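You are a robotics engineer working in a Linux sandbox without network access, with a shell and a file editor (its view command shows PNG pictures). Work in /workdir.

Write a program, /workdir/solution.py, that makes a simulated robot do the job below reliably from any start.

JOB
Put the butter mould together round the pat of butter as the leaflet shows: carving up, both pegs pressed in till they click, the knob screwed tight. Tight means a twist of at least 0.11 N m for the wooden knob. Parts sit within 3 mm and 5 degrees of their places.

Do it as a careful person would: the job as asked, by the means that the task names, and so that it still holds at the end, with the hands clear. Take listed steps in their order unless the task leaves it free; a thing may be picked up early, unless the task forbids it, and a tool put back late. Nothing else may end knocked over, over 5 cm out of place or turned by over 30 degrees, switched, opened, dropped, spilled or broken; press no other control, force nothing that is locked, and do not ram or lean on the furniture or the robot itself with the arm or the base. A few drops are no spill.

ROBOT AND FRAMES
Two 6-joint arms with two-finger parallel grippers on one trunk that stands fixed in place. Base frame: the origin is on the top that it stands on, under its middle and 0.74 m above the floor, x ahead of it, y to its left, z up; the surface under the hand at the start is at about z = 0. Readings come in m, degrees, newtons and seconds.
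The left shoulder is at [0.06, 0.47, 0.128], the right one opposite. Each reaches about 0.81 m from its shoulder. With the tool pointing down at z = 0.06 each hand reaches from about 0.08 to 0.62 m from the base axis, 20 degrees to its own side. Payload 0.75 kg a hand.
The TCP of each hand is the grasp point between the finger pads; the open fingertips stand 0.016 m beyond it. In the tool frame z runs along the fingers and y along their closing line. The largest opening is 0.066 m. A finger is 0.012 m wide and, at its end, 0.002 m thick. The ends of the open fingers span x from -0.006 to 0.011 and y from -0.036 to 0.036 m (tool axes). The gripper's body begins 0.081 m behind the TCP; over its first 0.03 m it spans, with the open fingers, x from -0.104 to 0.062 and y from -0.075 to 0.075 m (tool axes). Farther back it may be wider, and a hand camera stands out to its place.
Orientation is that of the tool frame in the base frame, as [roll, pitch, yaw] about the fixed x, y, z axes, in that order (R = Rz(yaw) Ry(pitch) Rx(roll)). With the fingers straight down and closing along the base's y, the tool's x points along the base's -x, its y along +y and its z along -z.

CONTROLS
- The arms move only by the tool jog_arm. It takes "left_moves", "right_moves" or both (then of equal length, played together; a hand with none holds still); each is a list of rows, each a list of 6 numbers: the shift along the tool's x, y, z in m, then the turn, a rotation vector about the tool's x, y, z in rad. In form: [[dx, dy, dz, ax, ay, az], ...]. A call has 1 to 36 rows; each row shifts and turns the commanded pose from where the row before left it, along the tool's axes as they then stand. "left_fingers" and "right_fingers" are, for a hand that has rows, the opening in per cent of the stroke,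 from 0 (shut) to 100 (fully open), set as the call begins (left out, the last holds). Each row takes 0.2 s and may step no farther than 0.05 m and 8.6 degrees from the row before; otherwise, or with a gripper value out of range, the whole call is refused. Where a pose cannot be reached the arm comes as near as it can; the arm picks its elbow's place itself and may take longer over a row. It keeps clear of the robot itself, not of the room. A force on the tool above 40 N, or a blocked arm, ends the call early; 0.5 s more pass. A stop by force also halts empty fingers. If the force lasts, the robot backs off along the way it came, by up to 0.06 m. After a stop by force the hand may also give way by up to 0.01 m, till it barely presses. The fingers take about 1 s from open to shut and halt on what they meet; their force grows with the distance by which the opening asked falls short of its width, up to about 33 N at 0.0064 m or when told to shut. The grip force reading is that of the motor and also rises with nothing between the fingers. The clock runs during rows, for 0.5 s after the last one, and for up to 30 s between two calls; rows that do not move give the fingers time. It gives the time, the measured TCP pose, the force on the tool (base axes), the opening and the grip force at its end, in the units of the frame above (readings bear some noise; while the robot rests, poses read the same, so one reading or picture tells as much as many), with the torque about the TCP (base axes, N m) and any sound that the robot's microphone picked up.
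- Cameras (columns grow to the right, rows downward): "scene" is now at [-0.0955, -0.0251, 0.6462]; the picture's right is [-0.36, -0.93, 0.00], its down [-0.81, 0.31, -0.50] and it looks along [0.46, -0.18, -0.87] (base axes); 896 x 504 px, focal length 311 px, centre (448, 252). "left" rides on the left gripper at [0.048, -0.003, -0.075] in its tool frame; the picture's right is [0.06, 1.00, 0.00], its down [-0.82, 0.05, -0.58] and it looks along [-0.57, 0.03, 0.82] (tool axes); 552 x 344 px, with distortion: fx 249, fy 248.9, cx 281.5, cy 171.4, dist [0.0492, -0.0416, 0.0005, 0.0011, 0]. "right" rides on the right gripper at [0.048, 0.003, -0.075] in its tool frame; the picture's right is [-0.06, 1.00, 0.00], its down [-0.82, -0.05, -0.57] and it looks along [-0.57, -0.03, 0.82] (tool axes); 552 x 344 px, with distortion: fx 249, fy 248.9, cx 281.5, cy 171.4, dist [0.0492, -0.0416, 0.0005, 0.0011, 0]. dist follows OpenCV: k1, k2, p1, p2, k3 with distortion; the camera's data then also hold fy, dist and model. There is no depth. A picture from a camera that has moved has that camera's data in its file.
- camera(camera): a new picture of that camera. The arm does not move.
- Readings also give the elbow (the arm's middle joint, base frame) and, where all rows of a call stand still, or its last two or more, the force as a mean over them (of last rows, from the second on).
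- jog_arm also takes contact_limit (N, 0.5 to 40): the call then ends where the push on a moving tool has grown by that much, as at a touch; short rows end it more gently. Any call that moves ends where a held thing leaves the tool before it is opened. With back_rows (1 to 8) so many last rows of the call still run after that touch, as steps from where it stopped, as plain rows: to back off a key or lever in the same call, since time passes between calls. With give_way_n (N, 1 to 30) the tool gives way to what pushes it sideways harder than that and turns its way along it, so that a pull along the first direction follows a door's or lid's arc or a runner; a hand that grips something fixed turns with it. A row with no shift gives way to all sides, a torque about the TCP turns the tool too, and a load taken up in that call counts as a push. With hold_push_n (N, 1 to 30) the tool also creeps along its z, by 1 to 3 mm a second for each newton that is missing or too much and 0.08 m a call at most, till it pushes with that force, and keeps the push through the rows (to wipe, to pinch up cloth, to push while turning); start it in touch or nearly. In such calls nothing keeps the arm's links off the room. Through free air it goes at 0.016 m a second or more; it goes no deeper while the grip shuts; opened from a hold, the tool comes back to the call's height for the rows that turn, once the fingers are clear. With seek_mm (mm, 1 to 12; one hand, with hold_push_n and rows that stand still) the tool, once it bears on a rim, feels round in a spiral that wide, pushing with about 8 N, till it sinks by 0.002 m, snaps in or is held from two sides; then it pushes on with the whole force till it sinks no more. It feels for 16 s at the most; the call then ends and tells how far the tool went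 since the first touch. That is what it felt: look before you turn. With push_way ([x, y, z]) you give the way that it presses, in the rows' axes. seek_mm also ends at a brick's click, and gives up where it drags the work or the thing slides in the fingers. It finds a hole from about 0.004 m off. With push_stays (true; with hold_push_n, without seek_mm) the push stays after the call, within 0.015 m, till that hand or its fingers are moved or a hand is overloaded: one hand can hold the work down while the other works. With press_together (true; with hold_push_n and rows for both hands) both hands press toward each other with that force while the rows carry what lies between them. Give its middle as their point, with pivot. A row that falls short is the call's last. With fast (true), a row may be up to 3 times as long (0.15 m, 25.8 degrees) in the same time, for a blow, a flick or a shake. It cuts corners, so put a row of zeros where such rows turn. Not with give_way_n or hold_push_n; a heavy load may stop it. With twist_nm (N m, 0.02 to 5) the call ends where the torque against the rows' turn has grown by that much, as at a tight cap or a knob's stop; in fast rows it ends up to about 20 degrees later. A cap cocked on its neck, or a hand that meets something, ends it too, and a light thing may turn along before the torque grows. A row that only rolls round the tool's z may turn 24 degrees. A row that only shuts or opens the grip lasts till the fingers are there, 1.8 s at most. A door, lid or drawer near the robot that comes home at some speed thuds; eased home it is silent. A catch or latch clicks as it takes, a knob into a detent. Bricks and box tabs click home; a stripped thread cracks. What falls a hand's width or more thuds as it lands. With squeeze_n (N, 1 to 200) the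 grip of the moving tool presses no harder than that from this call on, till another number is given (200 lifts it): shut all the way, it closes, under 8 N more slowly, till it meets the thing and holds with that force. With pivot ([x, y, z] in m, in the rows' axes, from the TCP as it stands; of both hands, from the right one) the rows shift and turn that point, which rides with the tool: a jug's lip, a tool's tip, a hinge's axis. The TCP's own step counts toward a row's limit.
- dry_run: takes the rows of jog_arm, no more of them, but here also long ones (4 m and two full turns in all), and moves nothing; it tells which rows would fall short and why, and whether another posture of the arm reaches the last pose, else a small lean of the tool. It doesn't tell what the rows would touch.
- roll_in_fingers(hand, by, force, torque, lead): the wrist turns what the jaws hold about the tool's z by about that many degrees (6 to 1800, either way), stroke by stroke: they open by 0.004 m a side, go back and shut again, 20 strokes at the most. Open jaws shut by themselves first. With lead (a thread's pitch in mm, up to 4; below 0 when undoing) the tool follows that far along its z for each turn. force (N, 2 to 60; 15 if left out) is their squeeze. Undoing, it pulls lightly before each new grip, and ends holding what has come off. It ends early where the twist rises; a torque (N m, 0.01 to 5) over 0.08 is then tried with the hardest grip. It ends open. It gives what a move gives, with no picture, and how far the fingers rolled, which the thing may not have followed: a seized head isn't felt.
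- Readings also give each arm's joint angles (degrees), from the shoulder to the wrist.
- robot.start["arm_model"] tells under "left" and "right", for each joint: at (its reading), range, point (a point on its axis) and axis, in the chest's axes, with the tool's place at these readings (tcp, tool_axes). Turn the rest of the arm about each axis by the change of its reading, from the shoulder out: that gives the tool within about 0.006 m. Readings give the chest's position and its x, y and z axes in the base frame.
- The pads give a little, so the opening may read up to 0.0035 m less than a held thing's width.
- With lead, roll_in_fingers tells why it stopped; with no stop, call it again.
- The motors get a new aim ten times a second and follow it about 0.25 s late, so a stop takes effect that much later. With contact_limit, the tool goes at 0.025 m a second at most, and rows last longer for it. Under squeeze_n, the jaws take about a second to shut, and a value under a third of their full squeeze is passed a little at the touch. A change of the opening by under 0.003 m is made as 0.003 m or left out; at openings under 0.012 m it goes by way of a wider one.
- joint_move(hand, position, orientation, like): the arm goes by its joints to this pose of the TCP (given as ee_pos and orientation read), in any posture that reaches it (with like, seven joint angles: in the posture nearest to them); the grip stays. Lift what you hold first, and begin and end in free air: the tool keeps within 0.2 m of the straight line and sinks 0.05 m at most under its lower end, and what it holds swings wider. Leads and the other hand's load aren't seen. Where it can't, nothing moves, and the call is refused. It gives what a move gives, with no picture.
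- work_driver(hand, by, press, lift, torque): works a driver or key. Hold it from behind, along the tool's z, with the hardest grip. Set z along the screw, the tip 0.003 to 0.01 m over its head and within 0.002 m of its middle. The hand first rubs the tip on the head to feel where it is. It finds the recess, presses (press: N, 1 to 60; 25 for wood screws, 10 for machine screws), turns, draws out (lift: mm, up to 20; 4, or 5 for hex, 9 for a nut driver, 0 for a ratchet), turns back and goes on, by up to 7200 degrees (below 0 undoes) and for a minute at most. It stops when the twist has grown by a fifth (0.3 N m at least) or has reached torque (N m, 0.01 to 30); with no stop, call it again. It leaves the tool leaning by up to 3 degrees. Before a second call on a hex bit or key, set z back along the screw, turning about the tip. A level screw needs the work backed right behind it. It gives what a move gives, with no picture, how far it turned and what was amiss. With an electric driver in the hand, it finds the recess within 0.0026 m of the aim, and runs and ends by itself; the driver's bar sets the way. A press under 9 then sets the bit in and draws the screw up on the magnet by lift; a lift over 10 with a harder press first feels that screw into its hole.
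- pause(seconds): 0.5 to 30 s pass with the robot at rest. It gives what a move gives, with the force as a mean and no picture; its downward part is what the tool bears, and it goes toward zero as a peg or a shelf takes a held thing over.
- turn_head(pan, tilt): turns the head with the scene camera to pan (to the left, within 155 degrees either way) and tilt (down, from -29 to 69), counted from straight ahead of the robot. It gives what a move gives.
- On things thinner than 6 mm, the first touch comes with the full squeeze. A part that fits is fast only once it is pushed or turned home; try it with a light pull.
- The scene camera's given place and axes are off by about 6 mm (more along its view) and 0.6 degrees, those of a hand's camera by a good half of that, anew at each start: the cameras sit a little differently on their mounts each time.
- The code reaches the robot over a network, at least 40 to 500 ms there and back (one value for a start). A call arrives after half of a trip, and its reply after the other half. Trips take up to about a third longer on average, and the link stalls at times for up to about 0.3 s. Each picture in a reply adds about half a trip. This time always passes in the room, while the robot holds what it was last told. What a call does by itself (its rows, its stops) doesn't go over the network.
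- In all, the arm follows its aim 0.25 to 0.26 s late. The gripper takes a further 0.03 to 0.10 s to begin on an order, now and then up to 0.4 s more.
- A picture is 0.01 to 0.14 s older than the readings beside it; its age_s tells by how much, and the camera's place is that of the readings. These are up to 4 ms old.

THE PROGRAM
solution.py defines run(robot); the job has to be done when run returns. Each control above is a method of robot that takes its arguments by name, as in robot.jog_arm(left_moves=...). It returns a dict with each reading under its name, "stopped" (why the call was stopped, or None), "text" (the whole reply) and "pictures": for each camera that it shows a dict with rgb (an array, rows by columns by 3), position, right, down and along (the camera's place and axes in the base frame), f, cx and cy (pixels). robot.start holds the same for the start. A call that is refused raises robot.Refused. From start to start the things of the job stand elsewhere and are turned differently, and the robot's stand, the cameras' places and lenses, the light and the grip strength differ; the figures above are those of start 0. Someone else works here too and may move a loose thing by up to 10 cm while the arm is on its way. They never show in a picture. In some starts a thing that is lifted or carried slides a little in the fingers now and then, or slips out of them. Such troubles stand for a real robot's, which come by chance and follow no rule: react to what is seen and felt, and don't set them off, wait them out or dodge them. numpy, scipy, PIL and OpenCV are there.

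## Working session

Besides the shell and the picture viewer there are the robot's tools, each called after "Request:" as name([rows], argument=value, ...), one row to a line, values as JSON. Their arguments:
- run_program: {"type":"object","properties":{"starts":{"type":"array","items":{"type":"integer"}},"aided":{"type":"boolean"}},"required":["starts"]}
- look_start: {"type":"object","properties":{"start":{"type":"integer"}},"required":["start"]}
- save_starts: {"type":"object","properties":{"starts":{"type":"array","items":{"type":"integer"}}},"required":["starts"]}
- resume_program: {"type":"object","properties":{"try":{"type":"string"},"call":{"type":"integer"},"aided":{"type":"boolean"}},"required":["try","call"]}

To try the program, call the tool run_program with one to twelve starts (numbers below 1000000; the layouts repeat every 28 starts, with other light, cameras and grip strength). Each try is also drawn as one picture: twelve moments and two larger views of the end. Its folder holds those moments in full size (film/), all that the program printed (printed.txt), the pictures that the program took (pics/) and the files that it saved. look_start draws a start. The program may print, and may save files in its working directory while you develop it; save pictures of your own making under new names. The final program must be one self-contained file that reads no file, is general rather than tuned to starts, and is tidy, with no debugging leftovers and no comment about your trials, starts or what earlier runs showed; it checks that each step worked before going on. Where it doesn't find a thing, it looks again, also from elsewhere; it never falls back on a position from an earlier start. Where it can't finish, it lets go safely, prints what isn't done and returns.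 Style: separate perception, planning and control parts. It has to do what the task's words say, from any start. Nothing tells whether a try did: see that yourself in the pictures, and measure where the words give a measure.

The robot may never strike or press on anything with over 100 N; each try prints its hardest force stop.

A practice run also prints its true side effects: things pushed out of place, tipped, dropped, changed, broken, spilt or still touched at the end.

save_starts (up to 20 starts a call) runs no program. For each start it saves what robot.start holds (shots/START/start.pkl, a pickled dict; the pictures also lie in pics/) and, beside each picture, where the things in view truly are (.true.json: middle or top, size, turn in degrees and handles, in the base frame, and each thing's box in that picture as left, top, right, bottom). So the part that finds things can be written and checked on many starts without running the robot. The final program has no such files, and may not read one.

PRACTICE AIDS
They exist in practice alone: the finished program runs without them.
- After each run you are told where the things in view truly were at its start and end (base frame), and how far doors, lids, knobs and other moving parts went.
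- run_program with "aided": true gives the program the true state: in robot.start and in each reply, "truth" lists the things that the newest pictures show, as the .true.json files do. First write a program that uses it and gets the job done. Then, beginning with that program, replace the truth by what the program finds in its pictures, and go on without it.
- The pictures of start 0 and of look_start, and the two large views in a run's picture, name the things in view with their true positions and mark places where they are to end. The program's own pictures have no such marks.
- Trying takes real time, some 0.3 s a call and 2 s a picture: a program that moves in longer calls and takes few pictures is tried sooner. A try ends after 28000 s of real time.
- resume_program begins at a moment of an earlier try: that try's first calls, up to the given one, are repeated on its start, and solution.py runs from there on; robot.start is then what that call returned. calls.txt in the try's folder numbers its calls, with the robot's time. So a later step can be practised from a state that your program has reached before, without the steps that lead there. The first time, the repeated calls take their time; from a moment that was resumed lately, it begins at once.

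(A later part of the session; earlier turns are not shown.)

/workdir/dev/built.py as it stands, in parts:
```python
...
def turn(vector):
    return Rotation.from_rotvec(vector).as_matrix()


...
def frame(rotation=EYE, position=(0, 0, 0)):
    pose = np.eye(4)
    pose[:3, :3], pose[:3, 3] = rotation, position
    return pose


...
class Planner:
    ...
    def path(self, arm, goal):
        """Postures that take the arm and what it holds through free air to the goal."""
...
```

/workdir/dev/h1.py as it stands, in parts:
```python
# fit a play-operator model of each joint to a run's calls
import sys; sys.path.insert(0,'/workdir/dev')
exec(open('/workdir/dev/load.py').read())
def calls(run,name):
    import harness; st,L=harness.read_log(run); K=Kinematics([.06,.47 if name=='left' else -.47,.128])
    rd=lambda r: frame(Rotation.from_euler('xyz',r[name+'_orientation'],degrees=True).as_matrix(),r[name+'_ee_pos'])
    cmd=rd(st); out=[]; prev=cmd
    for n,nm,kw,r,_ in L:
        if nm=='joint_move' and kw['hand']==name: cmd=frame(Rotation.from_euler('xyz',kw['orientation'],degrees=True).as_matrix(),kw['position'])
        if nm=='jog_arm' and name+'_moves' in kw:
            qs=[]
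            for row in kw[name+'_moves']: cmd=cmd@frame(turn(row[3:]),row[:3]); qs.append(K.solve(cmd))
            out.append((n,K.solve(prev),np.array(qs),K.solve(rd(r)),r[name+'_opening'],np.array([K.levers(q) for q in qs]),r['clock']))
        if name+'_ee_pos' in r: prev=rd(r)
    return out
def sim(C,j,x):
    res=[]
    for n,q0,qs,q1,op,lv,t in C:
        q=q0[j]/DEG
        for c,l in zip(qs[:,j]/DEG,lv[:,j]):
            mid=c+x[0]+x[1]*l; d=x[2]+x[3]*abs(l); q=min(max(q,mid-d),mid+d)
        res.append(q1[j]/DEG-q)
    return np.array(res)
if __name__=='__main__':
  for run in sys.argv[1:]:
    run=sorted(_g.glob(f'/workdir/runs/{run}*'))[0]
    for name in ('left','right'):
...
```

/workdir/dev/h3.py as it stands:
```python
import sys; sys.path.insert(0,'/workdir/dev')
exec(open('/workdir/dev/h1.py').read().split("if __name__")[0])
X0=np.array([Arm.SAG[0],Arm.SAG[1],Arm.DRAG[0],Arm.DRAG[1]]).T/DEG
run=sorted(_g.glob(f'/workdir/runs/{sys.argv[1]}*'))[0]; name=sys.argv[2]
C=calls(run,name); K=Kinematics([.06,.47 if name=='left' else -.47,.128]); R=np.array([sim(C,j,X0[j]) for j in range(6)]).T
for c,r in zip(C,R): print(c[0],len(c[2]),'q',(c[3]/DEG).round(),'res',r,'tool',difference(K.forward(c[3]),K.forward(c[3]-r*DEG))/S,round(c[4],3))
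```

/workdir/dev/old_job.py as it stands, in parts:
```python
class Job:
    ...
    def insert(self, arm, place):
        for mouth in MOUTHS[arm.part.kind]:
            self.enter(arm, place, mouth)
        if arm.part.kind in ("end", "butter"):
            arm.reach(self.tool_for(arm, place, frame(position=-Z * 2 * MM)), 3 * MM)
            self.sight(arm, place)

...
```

View /tmp/a.png

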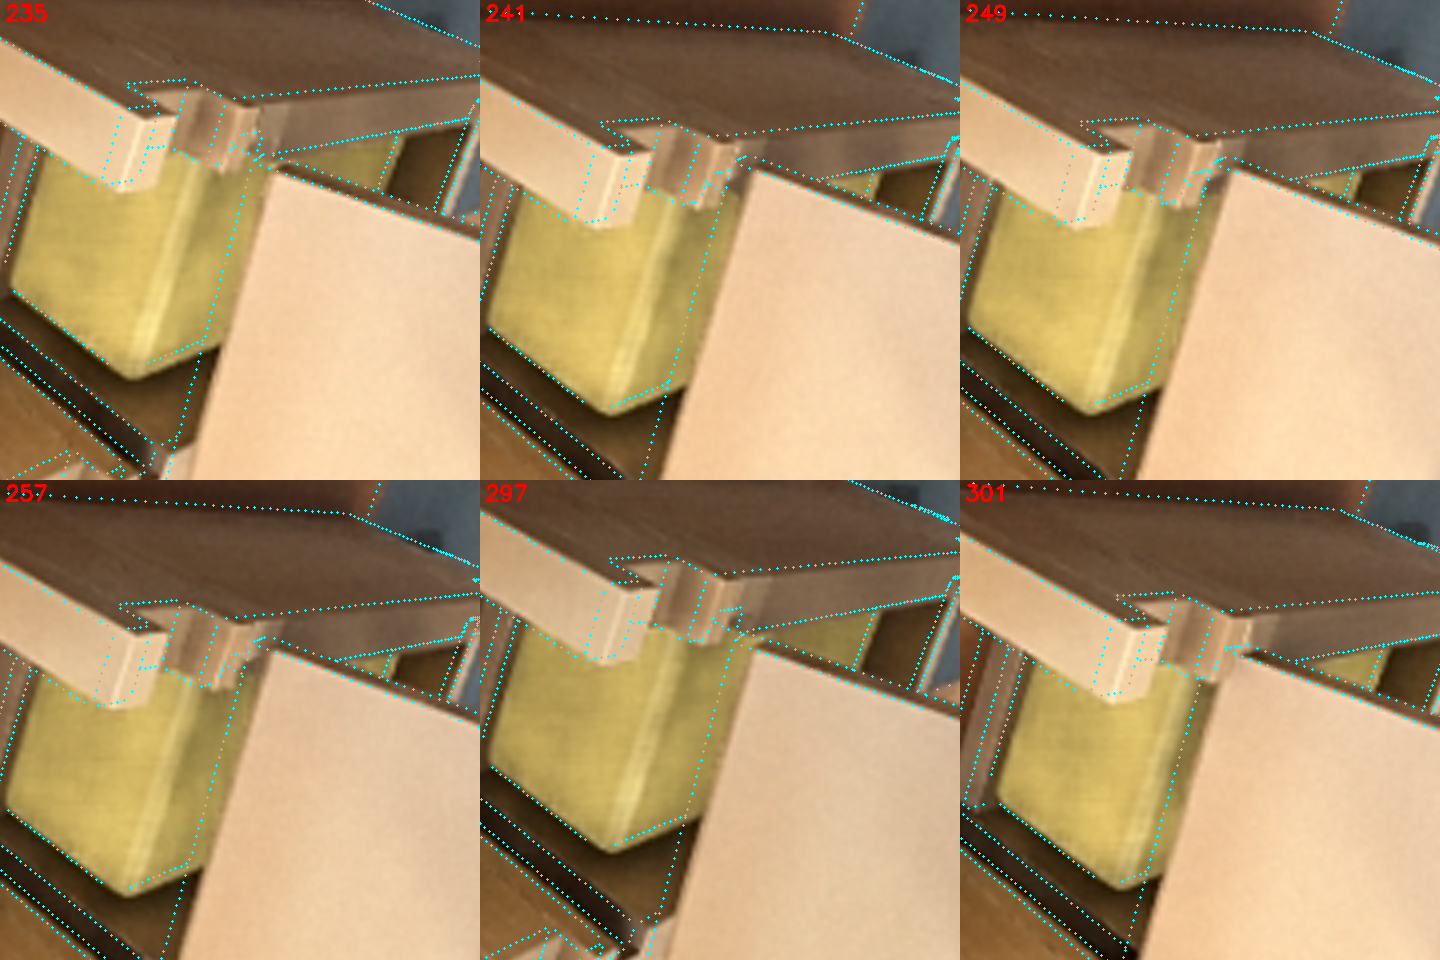

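```bash
cd /workdir && cat > dev/h4.py <<'E'
import sys; sys.path.insert(0,'/workdir/dev')
src=open('/workdir/dev/h1.py').read().split("if __name__")[0].replace("cmd=cmd@frame(turn(row[3:]),row[:3])","cmd=STEP(cmd,np.array(row))")
exec(src)
X0=np.array([Arm.SAG[0],Arm.SAG[1],Arm.DRAG[0],Arm.DRAG[1]]).T/DEG
def rows(a,b): return lambda c,r: c@frame(turn(r[3:].round(b)),r[:3].round(a))
def pose(a,b):
    def f(c,r):
        c=c@frame(turn(r[3:]),r[:3]); return frame(Rotation.from_euler('xyz',Rotation.from_matrix(c[:3,:3]).as_euler('xyz',degrees=True).round(b),degrees=True).as_matrix(),c[:3,3].round(a))
    return f
for run in ('048_start32','048_start31'):
  for nm,STEP in [('exact',rows(12,12)),('r4,4',rows(4,4)),('r4,3',rows(4,3)),('r5,4',rows(5,4)),('r3,3',rows(3,3)),('p4,2',pose(4,2)),('p4,1',pose(4,1))]:
    C=calls('/workdir/runs/'+run,'right'); R=np.array([sim(C,j,X0[j]) for j in range(6)]).T
    print(run,nm,np.sqrt((R**2).mean(0)))
E
python dev/h4.py; python dev/h3.py 048_start31 right | awk '{print}' | grep -E "q \[ +-?[01]\. +-2[123]\." | cut -c1-150;  python dev/h3.py 048_start31 left | grep -E "q \[ +-?[01]\. +-2[123]\." | cut -c1-150
```

```text
048_start32 exact [0.23 0.47 0.72 0.16 0.32 0.36]
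048_start32 r4,4 [0.12 0.2  0.27 0.14 0.2  0.21]
048_start32 r4,3 [0.47 0.51 0.77 0.59 1.2  0.78]
048_start32 r5,4 [0.26 0.49 0.79 0.16 0.37 0.35]
048_start32 r3,3 [3.45 3.03 9.01 1.68 8.48 4.22]
048_start32 p4,2 [0.33 0.36 0.55 0.27 0.29 0.53]
048_start32 p4,1 [0.84 1.62 2.5  1.81 2.13 2.34]
048_start31 exact [0.22 0.41 0.77 0.23 0.79 0.36]
048_start31 r4,4 [0.19 0.41 0.83 0.22 0.72 0.32]
048_start31 r4,3 [0.65 1.17 1.26 1.14 1.18 1.77]
048_start31 r5,4 [0.27 0.55 1.16 0.25 1.09 0.45]
048_start31 r3,3 [1.95 3.37 9.09 1.35 6.25 3.56]
048_start31 p4,2 [0.31 0.58 0.47 0.2  0.64 0.45]
048_start31 p4,1 [0.73 1.41 2.41 1.22 1.37 1.94]
4 16 q [  0. -22. 104.   0.  98.   0.] res [ 0.07  0.18 -0.23 -0.11  0.17  0.07] tool [ 0.49 -0.07  0.46 -0.11  0.12 -0.01] 0.066
32 18 q [  0. -22. 104.  -1.  97.  -2.] res [-0.04 -0.01 -0.12 -0.19  0.2   0.12] tool [-0.38 -0.83  0.69 -0.19  0.07 -0.19] 0.066
70 21 q [  1. -22. 104.  -1.  97.  -2.] res [ 0.12  0.23 -0.08 -0.13 -0.08  0.05] tool [ 1.06  0.07 -0.55 -0.13  0.07  0.05] 0.066
103 21 q [  0. -22. 105.  -1.  97.  -2.] res [ 0.07 -0.14  0.2  -0.    0.01 -0.05] tool [-0.95  0.29 -0.46 -0.    0.08  0.12] 0.066
138 23 q [  1. -22. 105.  -1.  97.  -2.] res [ 0.12 -0.1   0.27  0.1  -0.11  0.28] tool [-0.6   0.87 -1.    0.1   0.05 -0.14] 0.018
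173 22 q [  1. -22. 105.  -1.  97.  -2.] res [ 0.23 -0.2   0.37 -0.3  -0.21  0.29] tool [-0.79 -0.1  -1.07 -0.3  -0.05 -0.1 ] 0.018
213 20 q [  0. -23. 105.  -1.  97.  -2.] res [ 0.24 -0.07  0.26 -0.03 -0.24  0.15] tool [-0.07  0.88 -1.08 -0.03 -0.05  0.09] 0.014
312 33 q [  0. -22. 104.  -1.  97.  -3.] res [-0.28  0.19  0.57  0.21 -0.63 -0.33] tool [ 1.07 -0.47 -3.77  0.2   0.14  0.09] 0.014
359 19 q [ -0. -22. 105.  -1.  97.  -3.] res [-0.5   0.27  0.95  0.37 -1.33 -0.43] tool [ 2.65 -0.79 -6.09  0.37 -0.1  -0.  ] 0.022
381 23 q [ -0. -23. 105.  -1.  98.  -3.] res [-0.86  0.18  0.79  0.29 -0.9  -0.55] tool [ 1.37 -2.52 -4.87  0.29  0.09 -0.25] 0.022
429 24 q [ -0. -23. 105.  -1.  97.  -3.] res [-0.77  0.08  0.83  0.3  -0.99 -0.89] tool [ 1.33 -2.14 -4.67  0.29 -0.05  0.18] 0.066
476 27 q [  0. -23. 105.  -1.  97.  -2.] res [-0.28  0.13  0.79  0.16 -0.82 -0.05] tool [ 1.01 -0.61 -4.62  0.15  0.1  -0.19] 0.066
487 21 q [  0. -23. 105.  -1.  97.  -2.] res [-0.47  0.15  0.95  0.13 -1.13 -0.3 ] tool [ 1.69 -1.47 -5.53  0.12 -0.03 -0.13] 0.032
498 21 q [  0. -23. 106.  -1.  97.  -2.] res [-0.5  -0.05  1.19  0.11 -1.23 -0.11] tool [ 0.88 -1.69 -5.97  0.1  -0.09 -0.35] 0.032
549 19 q [  0. -23. 106.  -1.  97.  -2.] res [-0.52  0.12  1.29  0.19 -1.34 -0.36] tool [ 1.41 -1.48 -7.19  0.18  0.08 -0.11] 0.066
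597 24 q [  0. -23. 106.  -1.  97.  -2.] res [-0.56 -0.05  1.25  0.04 -1.07 -0.62] tool [ 0.15 -2.16 -6.29  0.04  0.15  0.09] 0.066
685 18 q [  0. -23. 106.  -1.  97.  -2.] res [-0.59 -0.11  1.25  0.2  -1.2  -0.59] tool [ 0.44 -1.74 -6.08  0.19 -0.04  0.04] 0.066
2 15 q [ -0. -22. 104.  -0.  98.  -0.] res [-0.05  0.06 -0.37  0.08  0.41 -0.15] tool [-0.26  0.07  1.66  0.08  0.11  0.11] 0.066
19 17 q [  1. -23. 105.  -4.  99.   2.] res [-0.21 -0.2   0.22  0.25  0.23 -0.36] tool [-1.95  0.01 -0.32  0.26  0.27  0.17] 0.066
```

```bash
cd /workdir; wc -l src/*.py; cat src/g_arm.py
```

```text
   186 src/a_geometry.py
   243 src/b_models.py
   393 src/c_perception.py
   137 src/d_world.py
   148 src/e_observer.py
   478 src/f_planning.py
   169 src/g_arm.py
   426 src/h_job.py
  2180 total

# ======================================================================
# Control
# ======================================================================

# The fingers' squeeze in newtons, where it is not their hardest.
BUTTER_SQUEEZE, SCREWING_SQUEEZE = 4.5, 14

# The twist in newton metres that the knob must have taken, with a margin.
TIGHT = 0.14


class Arm:
    """Moves one arm. Poses given to it are true ones; `read` and `command` are as the motors count."""

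    # How far each joint sags and how far its friction holds it back: by itself, and for a metre of lever.
    SAG = np.array([[0, -0.33, 0.55, 0, -0.1, 0], [0, 2.67, 0, 2.5, 2, 0]]) * DEG
    DRAG = np.array([[0.18, 0, 0.35, 0.17, 0.18, 0.17], [0, 1.6, 0, 0, 0, 0]]) * DEG
    # How far each joint gives for a newton metre.
    GIVE = np.array([0.23, 0.23, 0.15, 0.95, 0.95, 0.95]) * DEG

    def __init__(self, robot, name):
        self.robot, self.name = robot, name
        self.kinematics = Kinematics([0.06, 0.47 if name == "left" else -0.47, 0.128])
        self.calibration = Calibration(name, self.kinematics)
        self.part = self.grip = self.taken = self.picture = None
        self.heard = ""
        self.trim, self.bias = np.zeros(6), np.eye(4)
        self.note(robot.start)
        self.command = self.read

    def note(self, reply):
        rotation = Rotation.from_euler("xyz", reply[self.name + "_orientation"], degrees=True).as_matrix()
        self.read = frame(rotation, reply[self.name + "_ee_pos"]) @ self.bias
        self.opening = reply[self.name + "_opening"]
        self.force = np.array(reply[self.name + "_wrist_force"])
        self.twist = reply[self.name + "_moment"][2]
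        self.heard += reply.get("heard") or ""
        return reply

    @property
    def tool(self):
        return self.kinematics.forward(self.calibration.true_angles(self.read))

    def as_read(self, tool):
        return self.kinematics.forward(self.calibration.read_angles(self.kinematics.solve(tool)))

    def holds(self):
        """Whether the fingers stand as far apart as the part that they were shut on is wide."""
        return self.part is not None and -4.5 * MM < self.opening - self.taken.width < 2.5 * MM

    def clicked(self):
        return "snap" in self.heard or "click" in self.heard

    def grasp(self):
        return Grasp(inverse(self.grip), self.taken.width)

    def centred_grip(self):
        """The grip as the pads allow it: the part may have slid along them and swung about their closing line."""
        motion = self.grip @ self.taken.tool
        swing = turn(Y * (turn_vector(motion[:3, :3]) @ Y))
        return frame(swing, (carry(motion, PADS[None])[0]) * [1, 0, 1] - swing @ PADS) @ inverse(self.taken.tool)

    def look(self):
        picture = Picture(self.robot.camera(camera=self.name)["pictures"][self.name])
        read = picture.pose @ inverse(self.calibration.read_mount)
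        gap = difference(inverse(self.read) @ read, np.eye(4))
        if np.all(np.abs(gap) < spread(2, 0.5)):
            self.bias = nudged(self.bias, 0.25 * gap)
        self.read = read
        picture.pose = self.tool @ self.calibration.mount
        picture.mask_fingers(self.tool, self.opening)
        if self.calibration.board_redness is not None:
            picture.mark_warm(self.calibration.board_redness)
        self.picture = picture if self.opening > FULL_OPENING - 2 * MM else self.picture
        return picture

    def jog(self, poses, opening=None, **options):
        """Commands the poses, one for each row."""
        if opening is not None:
            options[self.name + "_fingers"] = float(np.clip(100 * opening / FULL_OPENING, 0, 100))
        poses = [pose for a, b in zip([self.command] + poses, poses) for pose in line(a, b, 0.048, 8.4 * DEG)]
        for first in range(0, len(poses), 36):
            chain = [self.command] + poses[first:first + 36]
            steps = [inverse(a) @ b for a, b in zip(chain, chain[1:])]
            options[self.name + "_moves"] = [np.r_[s[:3, 3], turn_vector(s[:3, :3])].tolist() for s in steps]
            reply = self.note(self.robot.jog_arm(**options))
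            self.command = chain[-1]
            if reply["stopped"]:
                self.command = self.read @ inverse(self.bias)
                break
        return reply

    def wait(self, seconds):
        return self.note(self.robot.pause(seconds=seconds))

    def anchor(self):
        """Commands the present pose outright, so that the command is known again."""
        self.command = self.led(self.kinematics.solve(self.read), 0)
        orientation = Rotation.from_matrix(self.command[:3, :3]).as_euler("xyz", degrees=True)
        return self.note(self.robot.joint_move(hand=self.name, position=self.command[:3, 3].tolist(),
                                               orientation=orientation.tolist()))

    def led(self, q, way, push=0):
        """The command that brings the joints to q against their weight, their friction and a downward push."""
        levers = self.kinematics.levers(q)
        lead = way * (self.DRAG[0] + self.DRAG[1] * np.abs(levers)) - self.SAG[0] - self.SAG[1] * levers
        lead += push * self.GIVE * levers
        return self.kinematics.forward(q + lead + self.trim) @ inverse(self.bias)

    def run(self, postures, **options):
        """Goes through the postures, given as the motors count them, one for each row."""
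        postures = np.array([self.kinematics.solve(self.read), *postures])
        ways = np.tanh(np.diff(postures, axis=0) / (0.04 * DEG))
        poses = [self.led(q, way) for q, way in zip(postures[1:], ways)]
        reply = self.jog(poses + [poses[-1], self.led(postures[-1], 0)], **options)
        if reply["stopped"]:
            self.anchor()
            raise Trouble(f"the {self.name} arm was stopped: {reply['stopped']}")
        return reply

    def follow(self, postures, speed=1.0, **options):
        """Goes through the true postures, gently at both ends."""
        postures = np.array([self.calibration.read_angles(q) for q in postures])
        poses = [self.kinematics.forward(q) for q in postures]
        efforts = [max(np.divide(apart(a, b), [0.035, 6.5 * DEG])) + 1e-6 for a, b in zip(poses, poses[1:])]
        along = np.cumsum([0] + efforts) / speed
        marks = [0]
        while marks[-1] < along[-1]:
            marks.append(marks[-1] + min(1, 0.2 + 0.7 * marks[-1], 0.15 + 0.45 * (along[-1] - marks[-1])))
        marks = np.array(marks[1:]) * along[-1] / marks[-1]
        return self.run(np.array([np.interp(marks, along, angles) for angles in postures.T]).T, **options)

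    def trace(self, tools, **options):
        """Takes the tool through the true poses, one for each row."""
        return self.run([self.calibration.read_angles(self.kinematics.solve(tool)) for tool in tools], **options)

    def reach(self, goal, step=5 * MM, **options):
        """Goes straight to a goal close by."""
        return self.trace(line(self.tool, goal, step), **options)

    def settle(self, goal, within=spread([0.8, 0.8, 1.2], 0.3), tries=4):
        """Goes to the goal, and again till the tool rests there."""
        for _ in range(tries):
            self.reach(goal)
            miss = difference(goal, self.tool)
            dbg("settle", miss / spread(1, 1))
            if np.all(np.abs(miss) < within):
                return True
            if np.linalg.norm(miss[:3]) > 7 * MM:
                raise Trouble(f"something is in the way of the {self.name} arm")
            self.trim += 0.4 * (self.kinematics.solve(goal) - self.kinematics.solve(self.tool))
        return False

    def press(self, tool, forces):
        """Pushes straight down at this pose, with one of the forces for each row."""
        q = self.calibration.read_angles(self.kinematics.solve(tool))
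        return self.jog([self.led(q, 0, force) for force in forces])

    def screw(self, tools, push, **options):
        """Turns the tool clockwise through the true poses while it pushes down; returns whether it was stopped."""
        postures = [self.calibration.read_angles(self.kinematics.solve(tool)) for tool in tools]
        stopped = self.jog([self.led(q, np.eye(6)[5], push) for q in postures], **options)["stopped"]
        if stopped:
            self.anchor()
        return bool(stopped)

    def fingers(self, opening, **options):
        return self.jog([self.command], opening, **options)
```

```bash
cd /workdir; cat src/h_job.py
```

```text
class Mover:
    """Moves the arms about, takes parts, passes them on and lets them go."""

    def __init__(self, world, arms, observer, planner):
        self.world, self.arms, self.observer, self.planner = world, arms, observer, planner

    def go(self, arm, goal, **options):
        arm.follow(self.planner.path(arm, goal), **options)

    def park(self, arm):
        goal = frame(np.diag([-1.0, 1, -1]), [0.3, arm.kinematics.shoulder[1], 0.27])
        if self.world.board is None:
            arm.anchor()
            arm.follow(np.linspace(arm.kinematics.solve(arm.tool), arm.kinematics.solve(goal), 10))
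        elif apart(arm.tool, goal)[0] > 0.03:
            self.go(arm, goal)

    def aim(self, arm, part, grasp):
        tool = self.planner.pick(arm, part, grasp)[1]
        if tool is None:
            raise Trouble(f"the {part.kind} cannot be gripped as planned")
        return tool

    def shut(self, arm, part, grasp, tool):
        """Shuts the fingers on the part; `tool` is the pose that they were sent to."""
        arm.part, arm.grip = part, inverse(arm.tool) @ part.pose
        arm.taken = Grasp(inverse(part.pose) @ tool, grasp.width)
        arm.fingers(0, squeeze_n=BUTTER_SQUEEZE if part.kind == "butter" else 200)
        dbg("shut", arm.opening / MM, "miss", difference(inverse(arm.grip), arm.taken.tool) / spread(1, 1))
        if not arm.holds():
            arm.part = None
            arm.fingers(grasp.opening)
            raise Trouble(f"the fingers did not close on the {part.kind} as they should")
        part.holder = arm

    def fetch(self, arm, part, grasp):
        """Takes a part from where it lies and lifts it clear."""
        self.go(arm, self.planner.view(arm, part.pose[:3, 3], self.aim(arm, part, grasp)), opening=grasp.opening)
        guesses = None if part.propped else rests_near(part.shape, part.pose, self.world.board)
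        self.observer.spot(arm, part, 16 * MM, 0.4, guesses)
        self.go(arm, backed(self.aim(arm, part, grasp), 0.035))
        for back in (0.012, 0):
            self.observer.spot(arm, part, 6 * MM, 0.5)
            tool = self.aim(arm, part, grasp)
            arm.settle(backed(tool, back), spread([1, 1, 2] if back else [0.8, 0.8, 1.2], 0.5), 3)
        self.shut(arm, part, grasp, tool)
        arm.reach(shifted(arm.tool, Z * (self.planner.lift_of(part, part.pose) + 0.01)))
        part.propped = False
        if not arm.holds():
            raise Trouble(f"the {part.kind} did not stay in the fingers")
        self.observer.in_hand(arm)

    def let_go(self, arm):
        part = arm.part
        arm.trace([arm.tool])
        part.pose = arm.tool @ arm.grip
        arm.fingers(arm.taken.release)
        part.holder = None if part.holder is arm else part.holder
        arm.part = None
        arm.reach(backed(arm.tool, 0.035))

    def recover(self, arm):
        """After a mishap: finds out whether the hand still holds its part, and draws it clear."""
        arm.wait(1.5)
        part = arm.part
        if part and not arm.holds():
            arm.part = None
            part.holder = next((other for other in self.arms if other.part is part), None)
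            part.doubted = part.holder is None
        if arm.part:
            arm.reach(shifted(arm.tool, Z * self.planner.lift_of(part, arm.tool @ arm.grip)), 3 * MM)
            part.propped = False
        elif hand_clearance(arm.tool, arm.opening, self.planner.obstacles() + self.planner.beside(arm), 0.05) < 0.05:
            arm.reach(backed(arm.tool, 0.035))

    def hand_over(self, giver, taker, grasp):
        part = giver.part
        pose = self.planner.meeting(giver, giver.grasp(), taker, grasp)[1]
        if pose is None:
            raise Trouble(f"the {part.kind} cannot be passed on")
        self.go(giver, pose @ inverse(giver.grip))
        self.observer.in_hand(giver, 8 * MM)
        part.pose = giver.tool @ giver.grip
        self.go(taker, backed(part.pose @ grasp.tool, 0.06), opening=grasp.opening + 6 * MM)
        for reach, back in ((12 * MM, 0.025), (5 * MM, 0)):
            self.observer.spot(taker, part, reach, 0.45)
            taker.settle(backed(part.pose @ grasp.tool, back), spread(1.2, 0.5), 3)
        self.shut(taker, part, grasp, part.pose @ grasp.tool)
        self.let_go(giver)
        if not taker.holds():
            raise Trouble(f"the {part.kind} did not stay in the fingers")
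        self.park(giver)
        self.observer.in_hand(taker, 6 * MM)

    def put_down(self, arm, stop):
        """Stands the held part on the table."""
        if arm.part.shape.profile is not None:
            stop = self.planner.pick(arm, arm.part, arm.grasp(), stop)[1] @ arm.grip
        self.go(arm, shifted(stop, Z * 0.025) @ inverse(arm.grip))
        self.observer.in_hand(arm, 8 * MM)
        arm.reach(shifted(stop, -Z * 2 * MM) @ inverse(arm.grip), 3 * MM)
        dbg("put down", difference(arm.tool @ arm.grip, stop) / spread(1, 1))
        self.let_go(arm)

    def give_up(self, arm):
        """Sets down whatever the hand holds, on free ground if it gets there."""
        with contextlib.suppress(Trouble):
            stops = self.planner.free_spots(arm.part, (arm.tool @ arm.grip)[:3, :3])
            stop = next((stop for stop in stops if strain(arm, stop @ inverse(arm.grip)) < 6), None)
            if stop is not None:
                self.go(arm, shifted(stop, Z * 0.025) @ inverse(arm.grip))
        points, room = self.planner.load(arm)
        things, drop = self.planner.obstacles(), 0
        while clearance(carry(shifted(arm.tool, -Z * drop), points), 0 * room, things) > 0:
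            drop += MM
        arm.reach(shifted(arm.tool, -Z * drop), 3 * MM)
        self.let_go(arm)


class Fitter:
    """Brings a held part into its place in the mould. Places are poses in the base's frame."""

    def __init__(self, world, observer, planner, mover):
        self.world, self.observer, self.planner, self.mover = world, observer, planner, mover

    def standing(self, arm, place):
        """The held part's pose in its place's frame."""
        return inverse(self.world.base.pose @ place) @ arm.tool @ arm.grip

    def tool_for(self, arm, place, pose):
        return self.world.base.pose @ place @ pose @ inverse(arm.grip)

    def sight(self, arm, place, slack=3 * MM):
        if not arm.holds():
            raise Trouble(f"the {arm.part.kind} did not stay in the fingers")
        self.observer.sight(arm, self.planner.other(arm), slack)
        dbg("stands", difference(self.standing(arm, place), np.eye(4)) / spread(1, 1))
        return self.standing(arm, place)

    def hover(self, arm, seat):
        """Brings the held part over its seat and the free arm's camera to it; returns the part's place."""
        planner, part = self.planner, arm.part
        place = planner.put(arm, part, arm.grasp(), seat)[1]
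        if place is None:
            raise Trouble(f"the {part.kind} cannot be put in as it is held")
        poses = [frame(position=Z * ENTRY[part.kind]), np.eye(4)]
        for mouth in MOUTHS[part.kind][:1]:
            poses[:0] = [mouth.pose(planner.corners(arm, inverse(arm.grip), place, mouth)[0][1], 0)]
        if part.kind == "knob":
            poses += [at(0, 0, 0, yaw) for yaw in span(SWEEP, 35)]
        tools = [self.tool_for(arm, place, pose) for pose in poses]
        self.mover.go(arm, shifted(tools[0], Z * HOVER))
        self.mover.go(planner.other(arm), planner.watch(arm, tools), opening=FULL_OPENING)
        self.sight(arm, place, 12 * MM)
        return place

    def feed(self, arm, place, poses, step=1.5):
        """Takes the held part slowly through poses in its place's frame."""
        tools = [self.tool_for(arm, place, pose) for pose in poses]
        arm.trace([tool for a, b in zip(tools, tools[1:]) for tool in line(a, b, step * MM, 1.5 * DEG)])

    def enter(self, arm, place, mouth):
        """Feeds the held part into an opening, corner first."""
        signs = self.planner.corners(arm, inverse(arm.grip), place, mouth)[0][1]
        for dip in np.array([2, 2.6, 1.5, 2, 3, 1.2]) * MM:
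            arm.reach(self.tool_for(arm, place, mouth.pose(signs, -5 * MM)), 3 * MM)
            self.sight(arm, place)
            start = mouth.pose(signs, -3 * MM)
            arm.settle(self.tool_for(arm, place, start), spread([1.2, 1.2, 1], 0.6), 3)
            for poses in mouth.way_in(signs, dip):
                self.feed(arm, place, [start] + poses)
                start = poses[-1]
                dbg("read sunk", mouth.sunk(signs, self.standing(arm, place)) / MM)
                sunk, wanted = mouth.sunk(signs, self.sight(arm, place)), min(mouth.sunk(signs, start), mouth.height)
                dbg("sunk", sunk / MM, "of", wanted / MM)
                if sunk < max(0.45 * wanted, wanted - 4 * MM):
                    break
            else:
                return
            arm.reach(shifted(arm.tool, Z * (sunk + 5 * MM)), 3 * MM)
        raise Trouble(f"the {arm.part.kind} finds no way in")

    def lay_on(self, arm, place):
        """Lowers the held part squarely on to its place."""
        arm.reach(self.tool_for(arm, place, at(0, 0, 5)), 3 * MM)
        self.sight(arm, place)
        arm.settle(self.tool_for(arm, place, at(0, 0, 3)), spread([0.6, 0.6, 1.2], 0.5))
        self.feed(arm, place, [at(0, 0, 3), at(0, 0, -2)], 1)

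    def drop_into(self, arm, place, rim, depth, lift):
        """Feeds the held peg straight into a hole; heights are over its place, in millimetres."""
        for x, y in [(0, 0), (0, 0), (1, 0), (-1, 0), (0, 1), (0, -1), (1, 1), (-1, -1)]:
            arm.reach(self.tool_for(arm, place, at(0, 0, rim + lift)), 3 * MM)
            self.sight(arm, place, 5 * MM)
            arm.settle(self.tool_for(arm, place, at(x, y, rim + 3.5)), spread([0.7, 0.7, 1.5], 0.5), 3)
            self.feed(arm, place, [at(x, y, rim + 3.5), at(x, y, rim - depth)])
            height = self.standing(arm, place)[2, 3] / MM
            dbg("peg", (x, y), difference(self.standing(arm, place), np.eye(4)) / spread(1, 1), arm.force)
            if height < rim - 0.45 * depth:
                return
        raise Trouble("the peg finds no way in")

    def press_home(self, arm, place):
        """Pushes on the peg's head with the shut fingertips till it clicks."""
        rotation, top = arm.tool[:3, :3], (self.world.base.pose @ place)[:3, 3]
        tips = np.array([FINGER_TIP, FINGER_HEEL]) * [1, 0, 1] @ rotation.T
        head = frame(rotation, top - np.average(tips, 0, np.exp((tips[:, 2].min() - tips[:, 2]) / (1.5 * MM))))
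        for _ in range(3):
            if arm.clicked():
                return
            arm.reach(shifted(head, Z * 0.025))
            arm.fingers(0)
            arm.settle(shifted(head, Z * 8 * MM), spread([1, 1, 1.5], 0.5))
            arm.reach(shifted(head, Z * 3.5 * MM), 2 * MM)
            for force in range(9, 31, 3):
                arm.press(shifted(head, Z * 3.5 * MM), [force - 4.5, force - 3, force - 1.5, force][2 * (force > 9):])
                dbg("press", force, arm.force, difference(arm.tool, head) / spread(1, 1), arm.heard)
                if arm.clicked():
                    break
            arm.reach(shifted(head, Z * 0.03))
        if not arm.clicked():
            raise Trouble("the peg does not click")

    def stroke(self, arm, place, height, start, end, orbit=0):
        """The tool poses that turn the knob from one angle to another, clockwise from above for a growing one."""
        angles = np.linspace(start, end, int(np.ceil(abs(end - start) / 8)) + 1)[1:]
        return [self.tool_for(arm, place, at(orbit * np.cos(angle / 20), orbit * np.sin(angle / 20), height, -angle))
                for angle in angles]

    def catch_thread(self, arm, place):
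        """Starts the held knob on its stud, and pulls lightly to see the plate come along."""
        plate, angle = self.world.of_kind("plate")[0], 0
        for orbit in (0, 1.5, 2.5):
            arm.trace(self.stroke(arm, place, 13, angle, -SWEEP))
            arm.settle(self.tool_for(arm, place, at(0, 0, 9, SWEEP)), spread([0.7, 0.7, 1.5], 0.5), 3)
            self.feed(arm, place, [at(0, 0, 9, SWEEP), at(0, 0, 4, SWEEP)], 1)
            arm.screw(self.stroke(arm, place, 3, -SWEEP, SWEEP, orbit), 1.5)
            angle = SWEEP
            arm.reach(self.tool_for(arm, place, at(0, 0, 14, -angle)), 2 * MM)
            rise = self.observer.inspect(arm, self.planner.other(arm), plate, plate.seat)[2, 3] - plate.pose[2, 3]
            dbg("plate rose", rise / MM, difference(self.standing(arm, place), np.eye(4)) / spread(1, 1))
            if rise > 3.5 * MM:
                return self.feed(arm, place, [at(0, 0, 14, -angle), at(0, 0, 3, -angle)])
        raise Trouble("the knob does not catch its thread")

    def tighten(self, arm, place):
        """Screws the knob down stroke by stroke, till the fingers slip on it at a twist that is tight."""
        squeeze, free, due, angle = SCREWING_SQUEEZE, [], False, SWEEP
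        for count in range(14):
            height = max(2 - count, -3)
            arm.fingers(arm.taken.width + 9 * MM)
            arm.grip = inverse(arm.taken.tool)
            arm.trace(self.stroke(arm, place, height + 2, angle, -SWEEP))
            arm.fingers(0, squeeze_n=squeeze)
            if not arm.holds():
                raise Trouble("the knob is not on its stud")
            angle = -SWEEP
            if due:
                twists = []
                for angle in range(8 - SWEEP, 80 - SWEEP, 8):
                    arm.screw(self.stroke(arm, place, height, angle - 8, angle), 1.5)
                    twists.append(arm.twist - np.median(free or [0.04]))
                dbg("twists", np.array(twists), "free", np.array(free))
                if np.mean(twists[-6:]) > TIGHT:
                    return
                squeeze = min(squeeze + 4, 24)
            stopped = arm.screw(self.stroke(arm, place, height, angle, SWEEP), 1.5, twist_nm=0.12)
            free += [] if stopped or count > 4 else [arm.twist]
            due = stopped or count >= 7
            angle = np.clip(-np.arctan2(*self.standing(arm, place)[1::-1, 0]) / DEG, -SWEEP, SWEEP)
            dbg("stroke", count, stopped, angle, arm.twist, arm.opening / MM, self.standing(arm, place)[:3, 3] / MM)
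        raise Trouble("the knob does not get tight")

    def check(self, arm, part, place):
        """Makes sure that a part that has been let go sits in its place, looking from afar if need be."""
        for again in (False, True):
            if again:
                self.mover.go(arm, self.planner.view(arm, part.pose[:3, 3]), opening=FULL_OPENING)
            try:
                part.pose = self.observer.inspect(arm, self.planner.other(arm), part, place)
            except Trouble:
                continue
            seat = inverse(self.world.base.pose) @ part.pose
            corners = box_points(part.shape.bounds, 1)[1::2]
            miss = np.abs(carry(seat, corners) - carry(place, corners)).max(0)
            dbg("SEATED", part.kind, difference(seat, place) / spread(1, 1), miss / MM)
            if np.all(miss < np.array(SEATED.get(part.kind, (3, 3, 3.5))) * MM):
                part.seat = seat if part.kind == "butter" else place
                part.pose = self.world.base.pose @ part.seat
                return
        raise Trouble(f"the {part.kind} does not sit in its place")

    def fit(self, arm, seat):
        part = arm.part
        place = self.hover(arm, seat)
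        arm.heard = ""
        for mouth in MOUTHS[part.kind]:
            self.enter(arm, place, mouth)
        if part.kind == "end":
            arm.reach(self.tool_for(arm, place, at(0, 0, -2)), 3 * MM)
        elif part.kind == "butter":
            self.lay_on(arm, place)
        elif part.kind == "peg":
            self.drop_into(arm, place, 81, 8, 6)
            self.drop_into(arm, place, 13, 10, 32)
        elif part.kind == "knob":
            self.catch_thread(arm, place)
            self.tighten(arm, place)
        part.propped = True
        self.mover.let_go(arm)
        if part.kind == "peg":
            self.press_home(arm, place)
        self.check(arm, part, place)


class Job:
    """Takes the steps of the leaflet in turn."""

    STEPS = ["block", "butter", "side", "side", "end", "end", "yoke", "yoke", "peg", "peg", "plate", "knob"]
    ATTEMPTS = 5

    # Tilt, lean and spin of the hand for the views that calibrate an arm.
    CALIBRATION_VIEWS = [(15, 0, 0), (35, -20, 50), (5, 20, 110), (30, 22, -50), (10, -22, -110), (45, 0, 0),
                         (0, 0, 50), (25, 0, -25)]

    def __init__(self, robot):
        self.robot, self.world = robot, World()
        self.arms = [Arm(robot, "left"), Arm(robot, "right")]
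        self.observer, self.planner = Observer(self.world, self.arms), Planner(self.world, self.arms)
        self.mover = Mover(self.world, self.arms, self.observer, self.planner)
        self.fitter = Fitter(self.world, self.observer, self.planner, self.mover)

    def survey(self):
        """Looks over the table, from other places too as long as a part is missing."""
        for arm in self.arms:
            self.mover.park(arm)
        for pan in (0, 25, -25):
            self.robot.turn_head(pan=pan, tilt=58)
            self.observer.take_stock(self.observer.scene(self.robot.camera(camera="scene")["pictures"]["scene"]))
            if all(part.pose is not None for part in self.world.parts):
                return

    def calibrate(self):
        """Learns each arm's errors from views of the base, which must stay where it is meanwhile."""
        world, start = self.world, self.robot.start
        self.survey()
        if world.base.pose is None:
            raise Trouble("the base is nowhere to be seen")
        surveyed = world.base.pose = levelled(world.base.pose, BASE_TOP)
        for arm in self.arms:
            arm.calibration = Calibration(arm.name, arm.kinematics)
        for arm in self.arms:
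            arm.calibration.fit_mount(start["pictures"][arm.name], start[arm.name + "_opening"])
            for view in self.CALIBRATION_VIEWS:
                goal = aimed(arm, world.base.pose[:3, 3], *view, 0.26)
                if strain(arm, goal) < 6 and len(arm.calibration.views) < 6:
                    self.mover.go(arm, goal)
                    self.observer.calibration_view(arm, surveyed)
            self.mover.park(arm)
        calibrated = world.base.pose
        world.move_all(calibrated @ inverse(surveyed))
        self.survey()
        if world.base.pose is not calibrated or min(len(arm.calibration.views) for arm in self.arms) < 3:
            raise Trouble("the hands' cameras do not see the base where it was")

    def take(self, kind):
        """Gets a part into the hand that will seat it; returns that arm and the seat."""
        for _ in range(3):
            parts = [arm.part for arm in self.arms if arm.part]
            if not parts:
                self.survey()
                parts = [part for part in self.world.of_kind(kind) if part.seat is None and part.pose is not None]
            if not parts:
                raise Trouble(f"the {kind} is nowhere to be seen")
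            route = self.planner.route(parts, self.world.open_seats(kind))
            dbg("ROUTE", kind, route.cost, *[f"{a.name} {g.tool[2, 2]:.2f}" for a, g in route.holds], route.stop is not None)
            arm, grasp = route.holds[0]
            if not arm.part:
                self.mover.fetch(arm, route.part, grasp)
            for taker, grasp in route.holds[1:]:
                self.mover.hand_over(arm, taker, grasp)
                arm = taker
            if route.stop is None:
                return arm, route.seat
            self.mover.put_down(arm, route.stop)
        raise Trouble(f"the {kind} does not get any nearer to its place")

    def seat(self, kind):
        self.fitter.fit(*self.take(kind))

    def persist(self, action, *arguments):
        """Does something, and after a mishap takes it up afresh."""
        for attempt in range(self.ATTEMPTS):
            try:
                for arm in self.arms if attempt else ():
                    self.mover.recover(arm)
                return action(*arguments)
            except (Trouble, self.robot.Refused) as trouble:
                print(f"Mishap: {trouble}.")
                dbg("MISHAP", trouble)
        raise Trouble("too many mishaps")

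    def clear_hands(self):
        for arm in self.arms:
            with contextlib.suppress(Trouble, self.robot.Refused):
                self.mover.recover(arm)
                if arm.part:
                    self.mover.give_up(arm)
                self.mover.park(arm)

    def work(self):
        left = list(self.STEPS)
        with contextlib.suppress(Trouble):
            self.persist(self.calibrate)
            while left:
                self.persist(self.seat, left[0])
                dbg("DONE", left[0])
                left.pop(0)
        self.clear_hands()
        print(f"Not done: {', '.join(left)}." if left else "The mould is together and its knob is tight.")


def run(robot):
    Job(robot).work()
```

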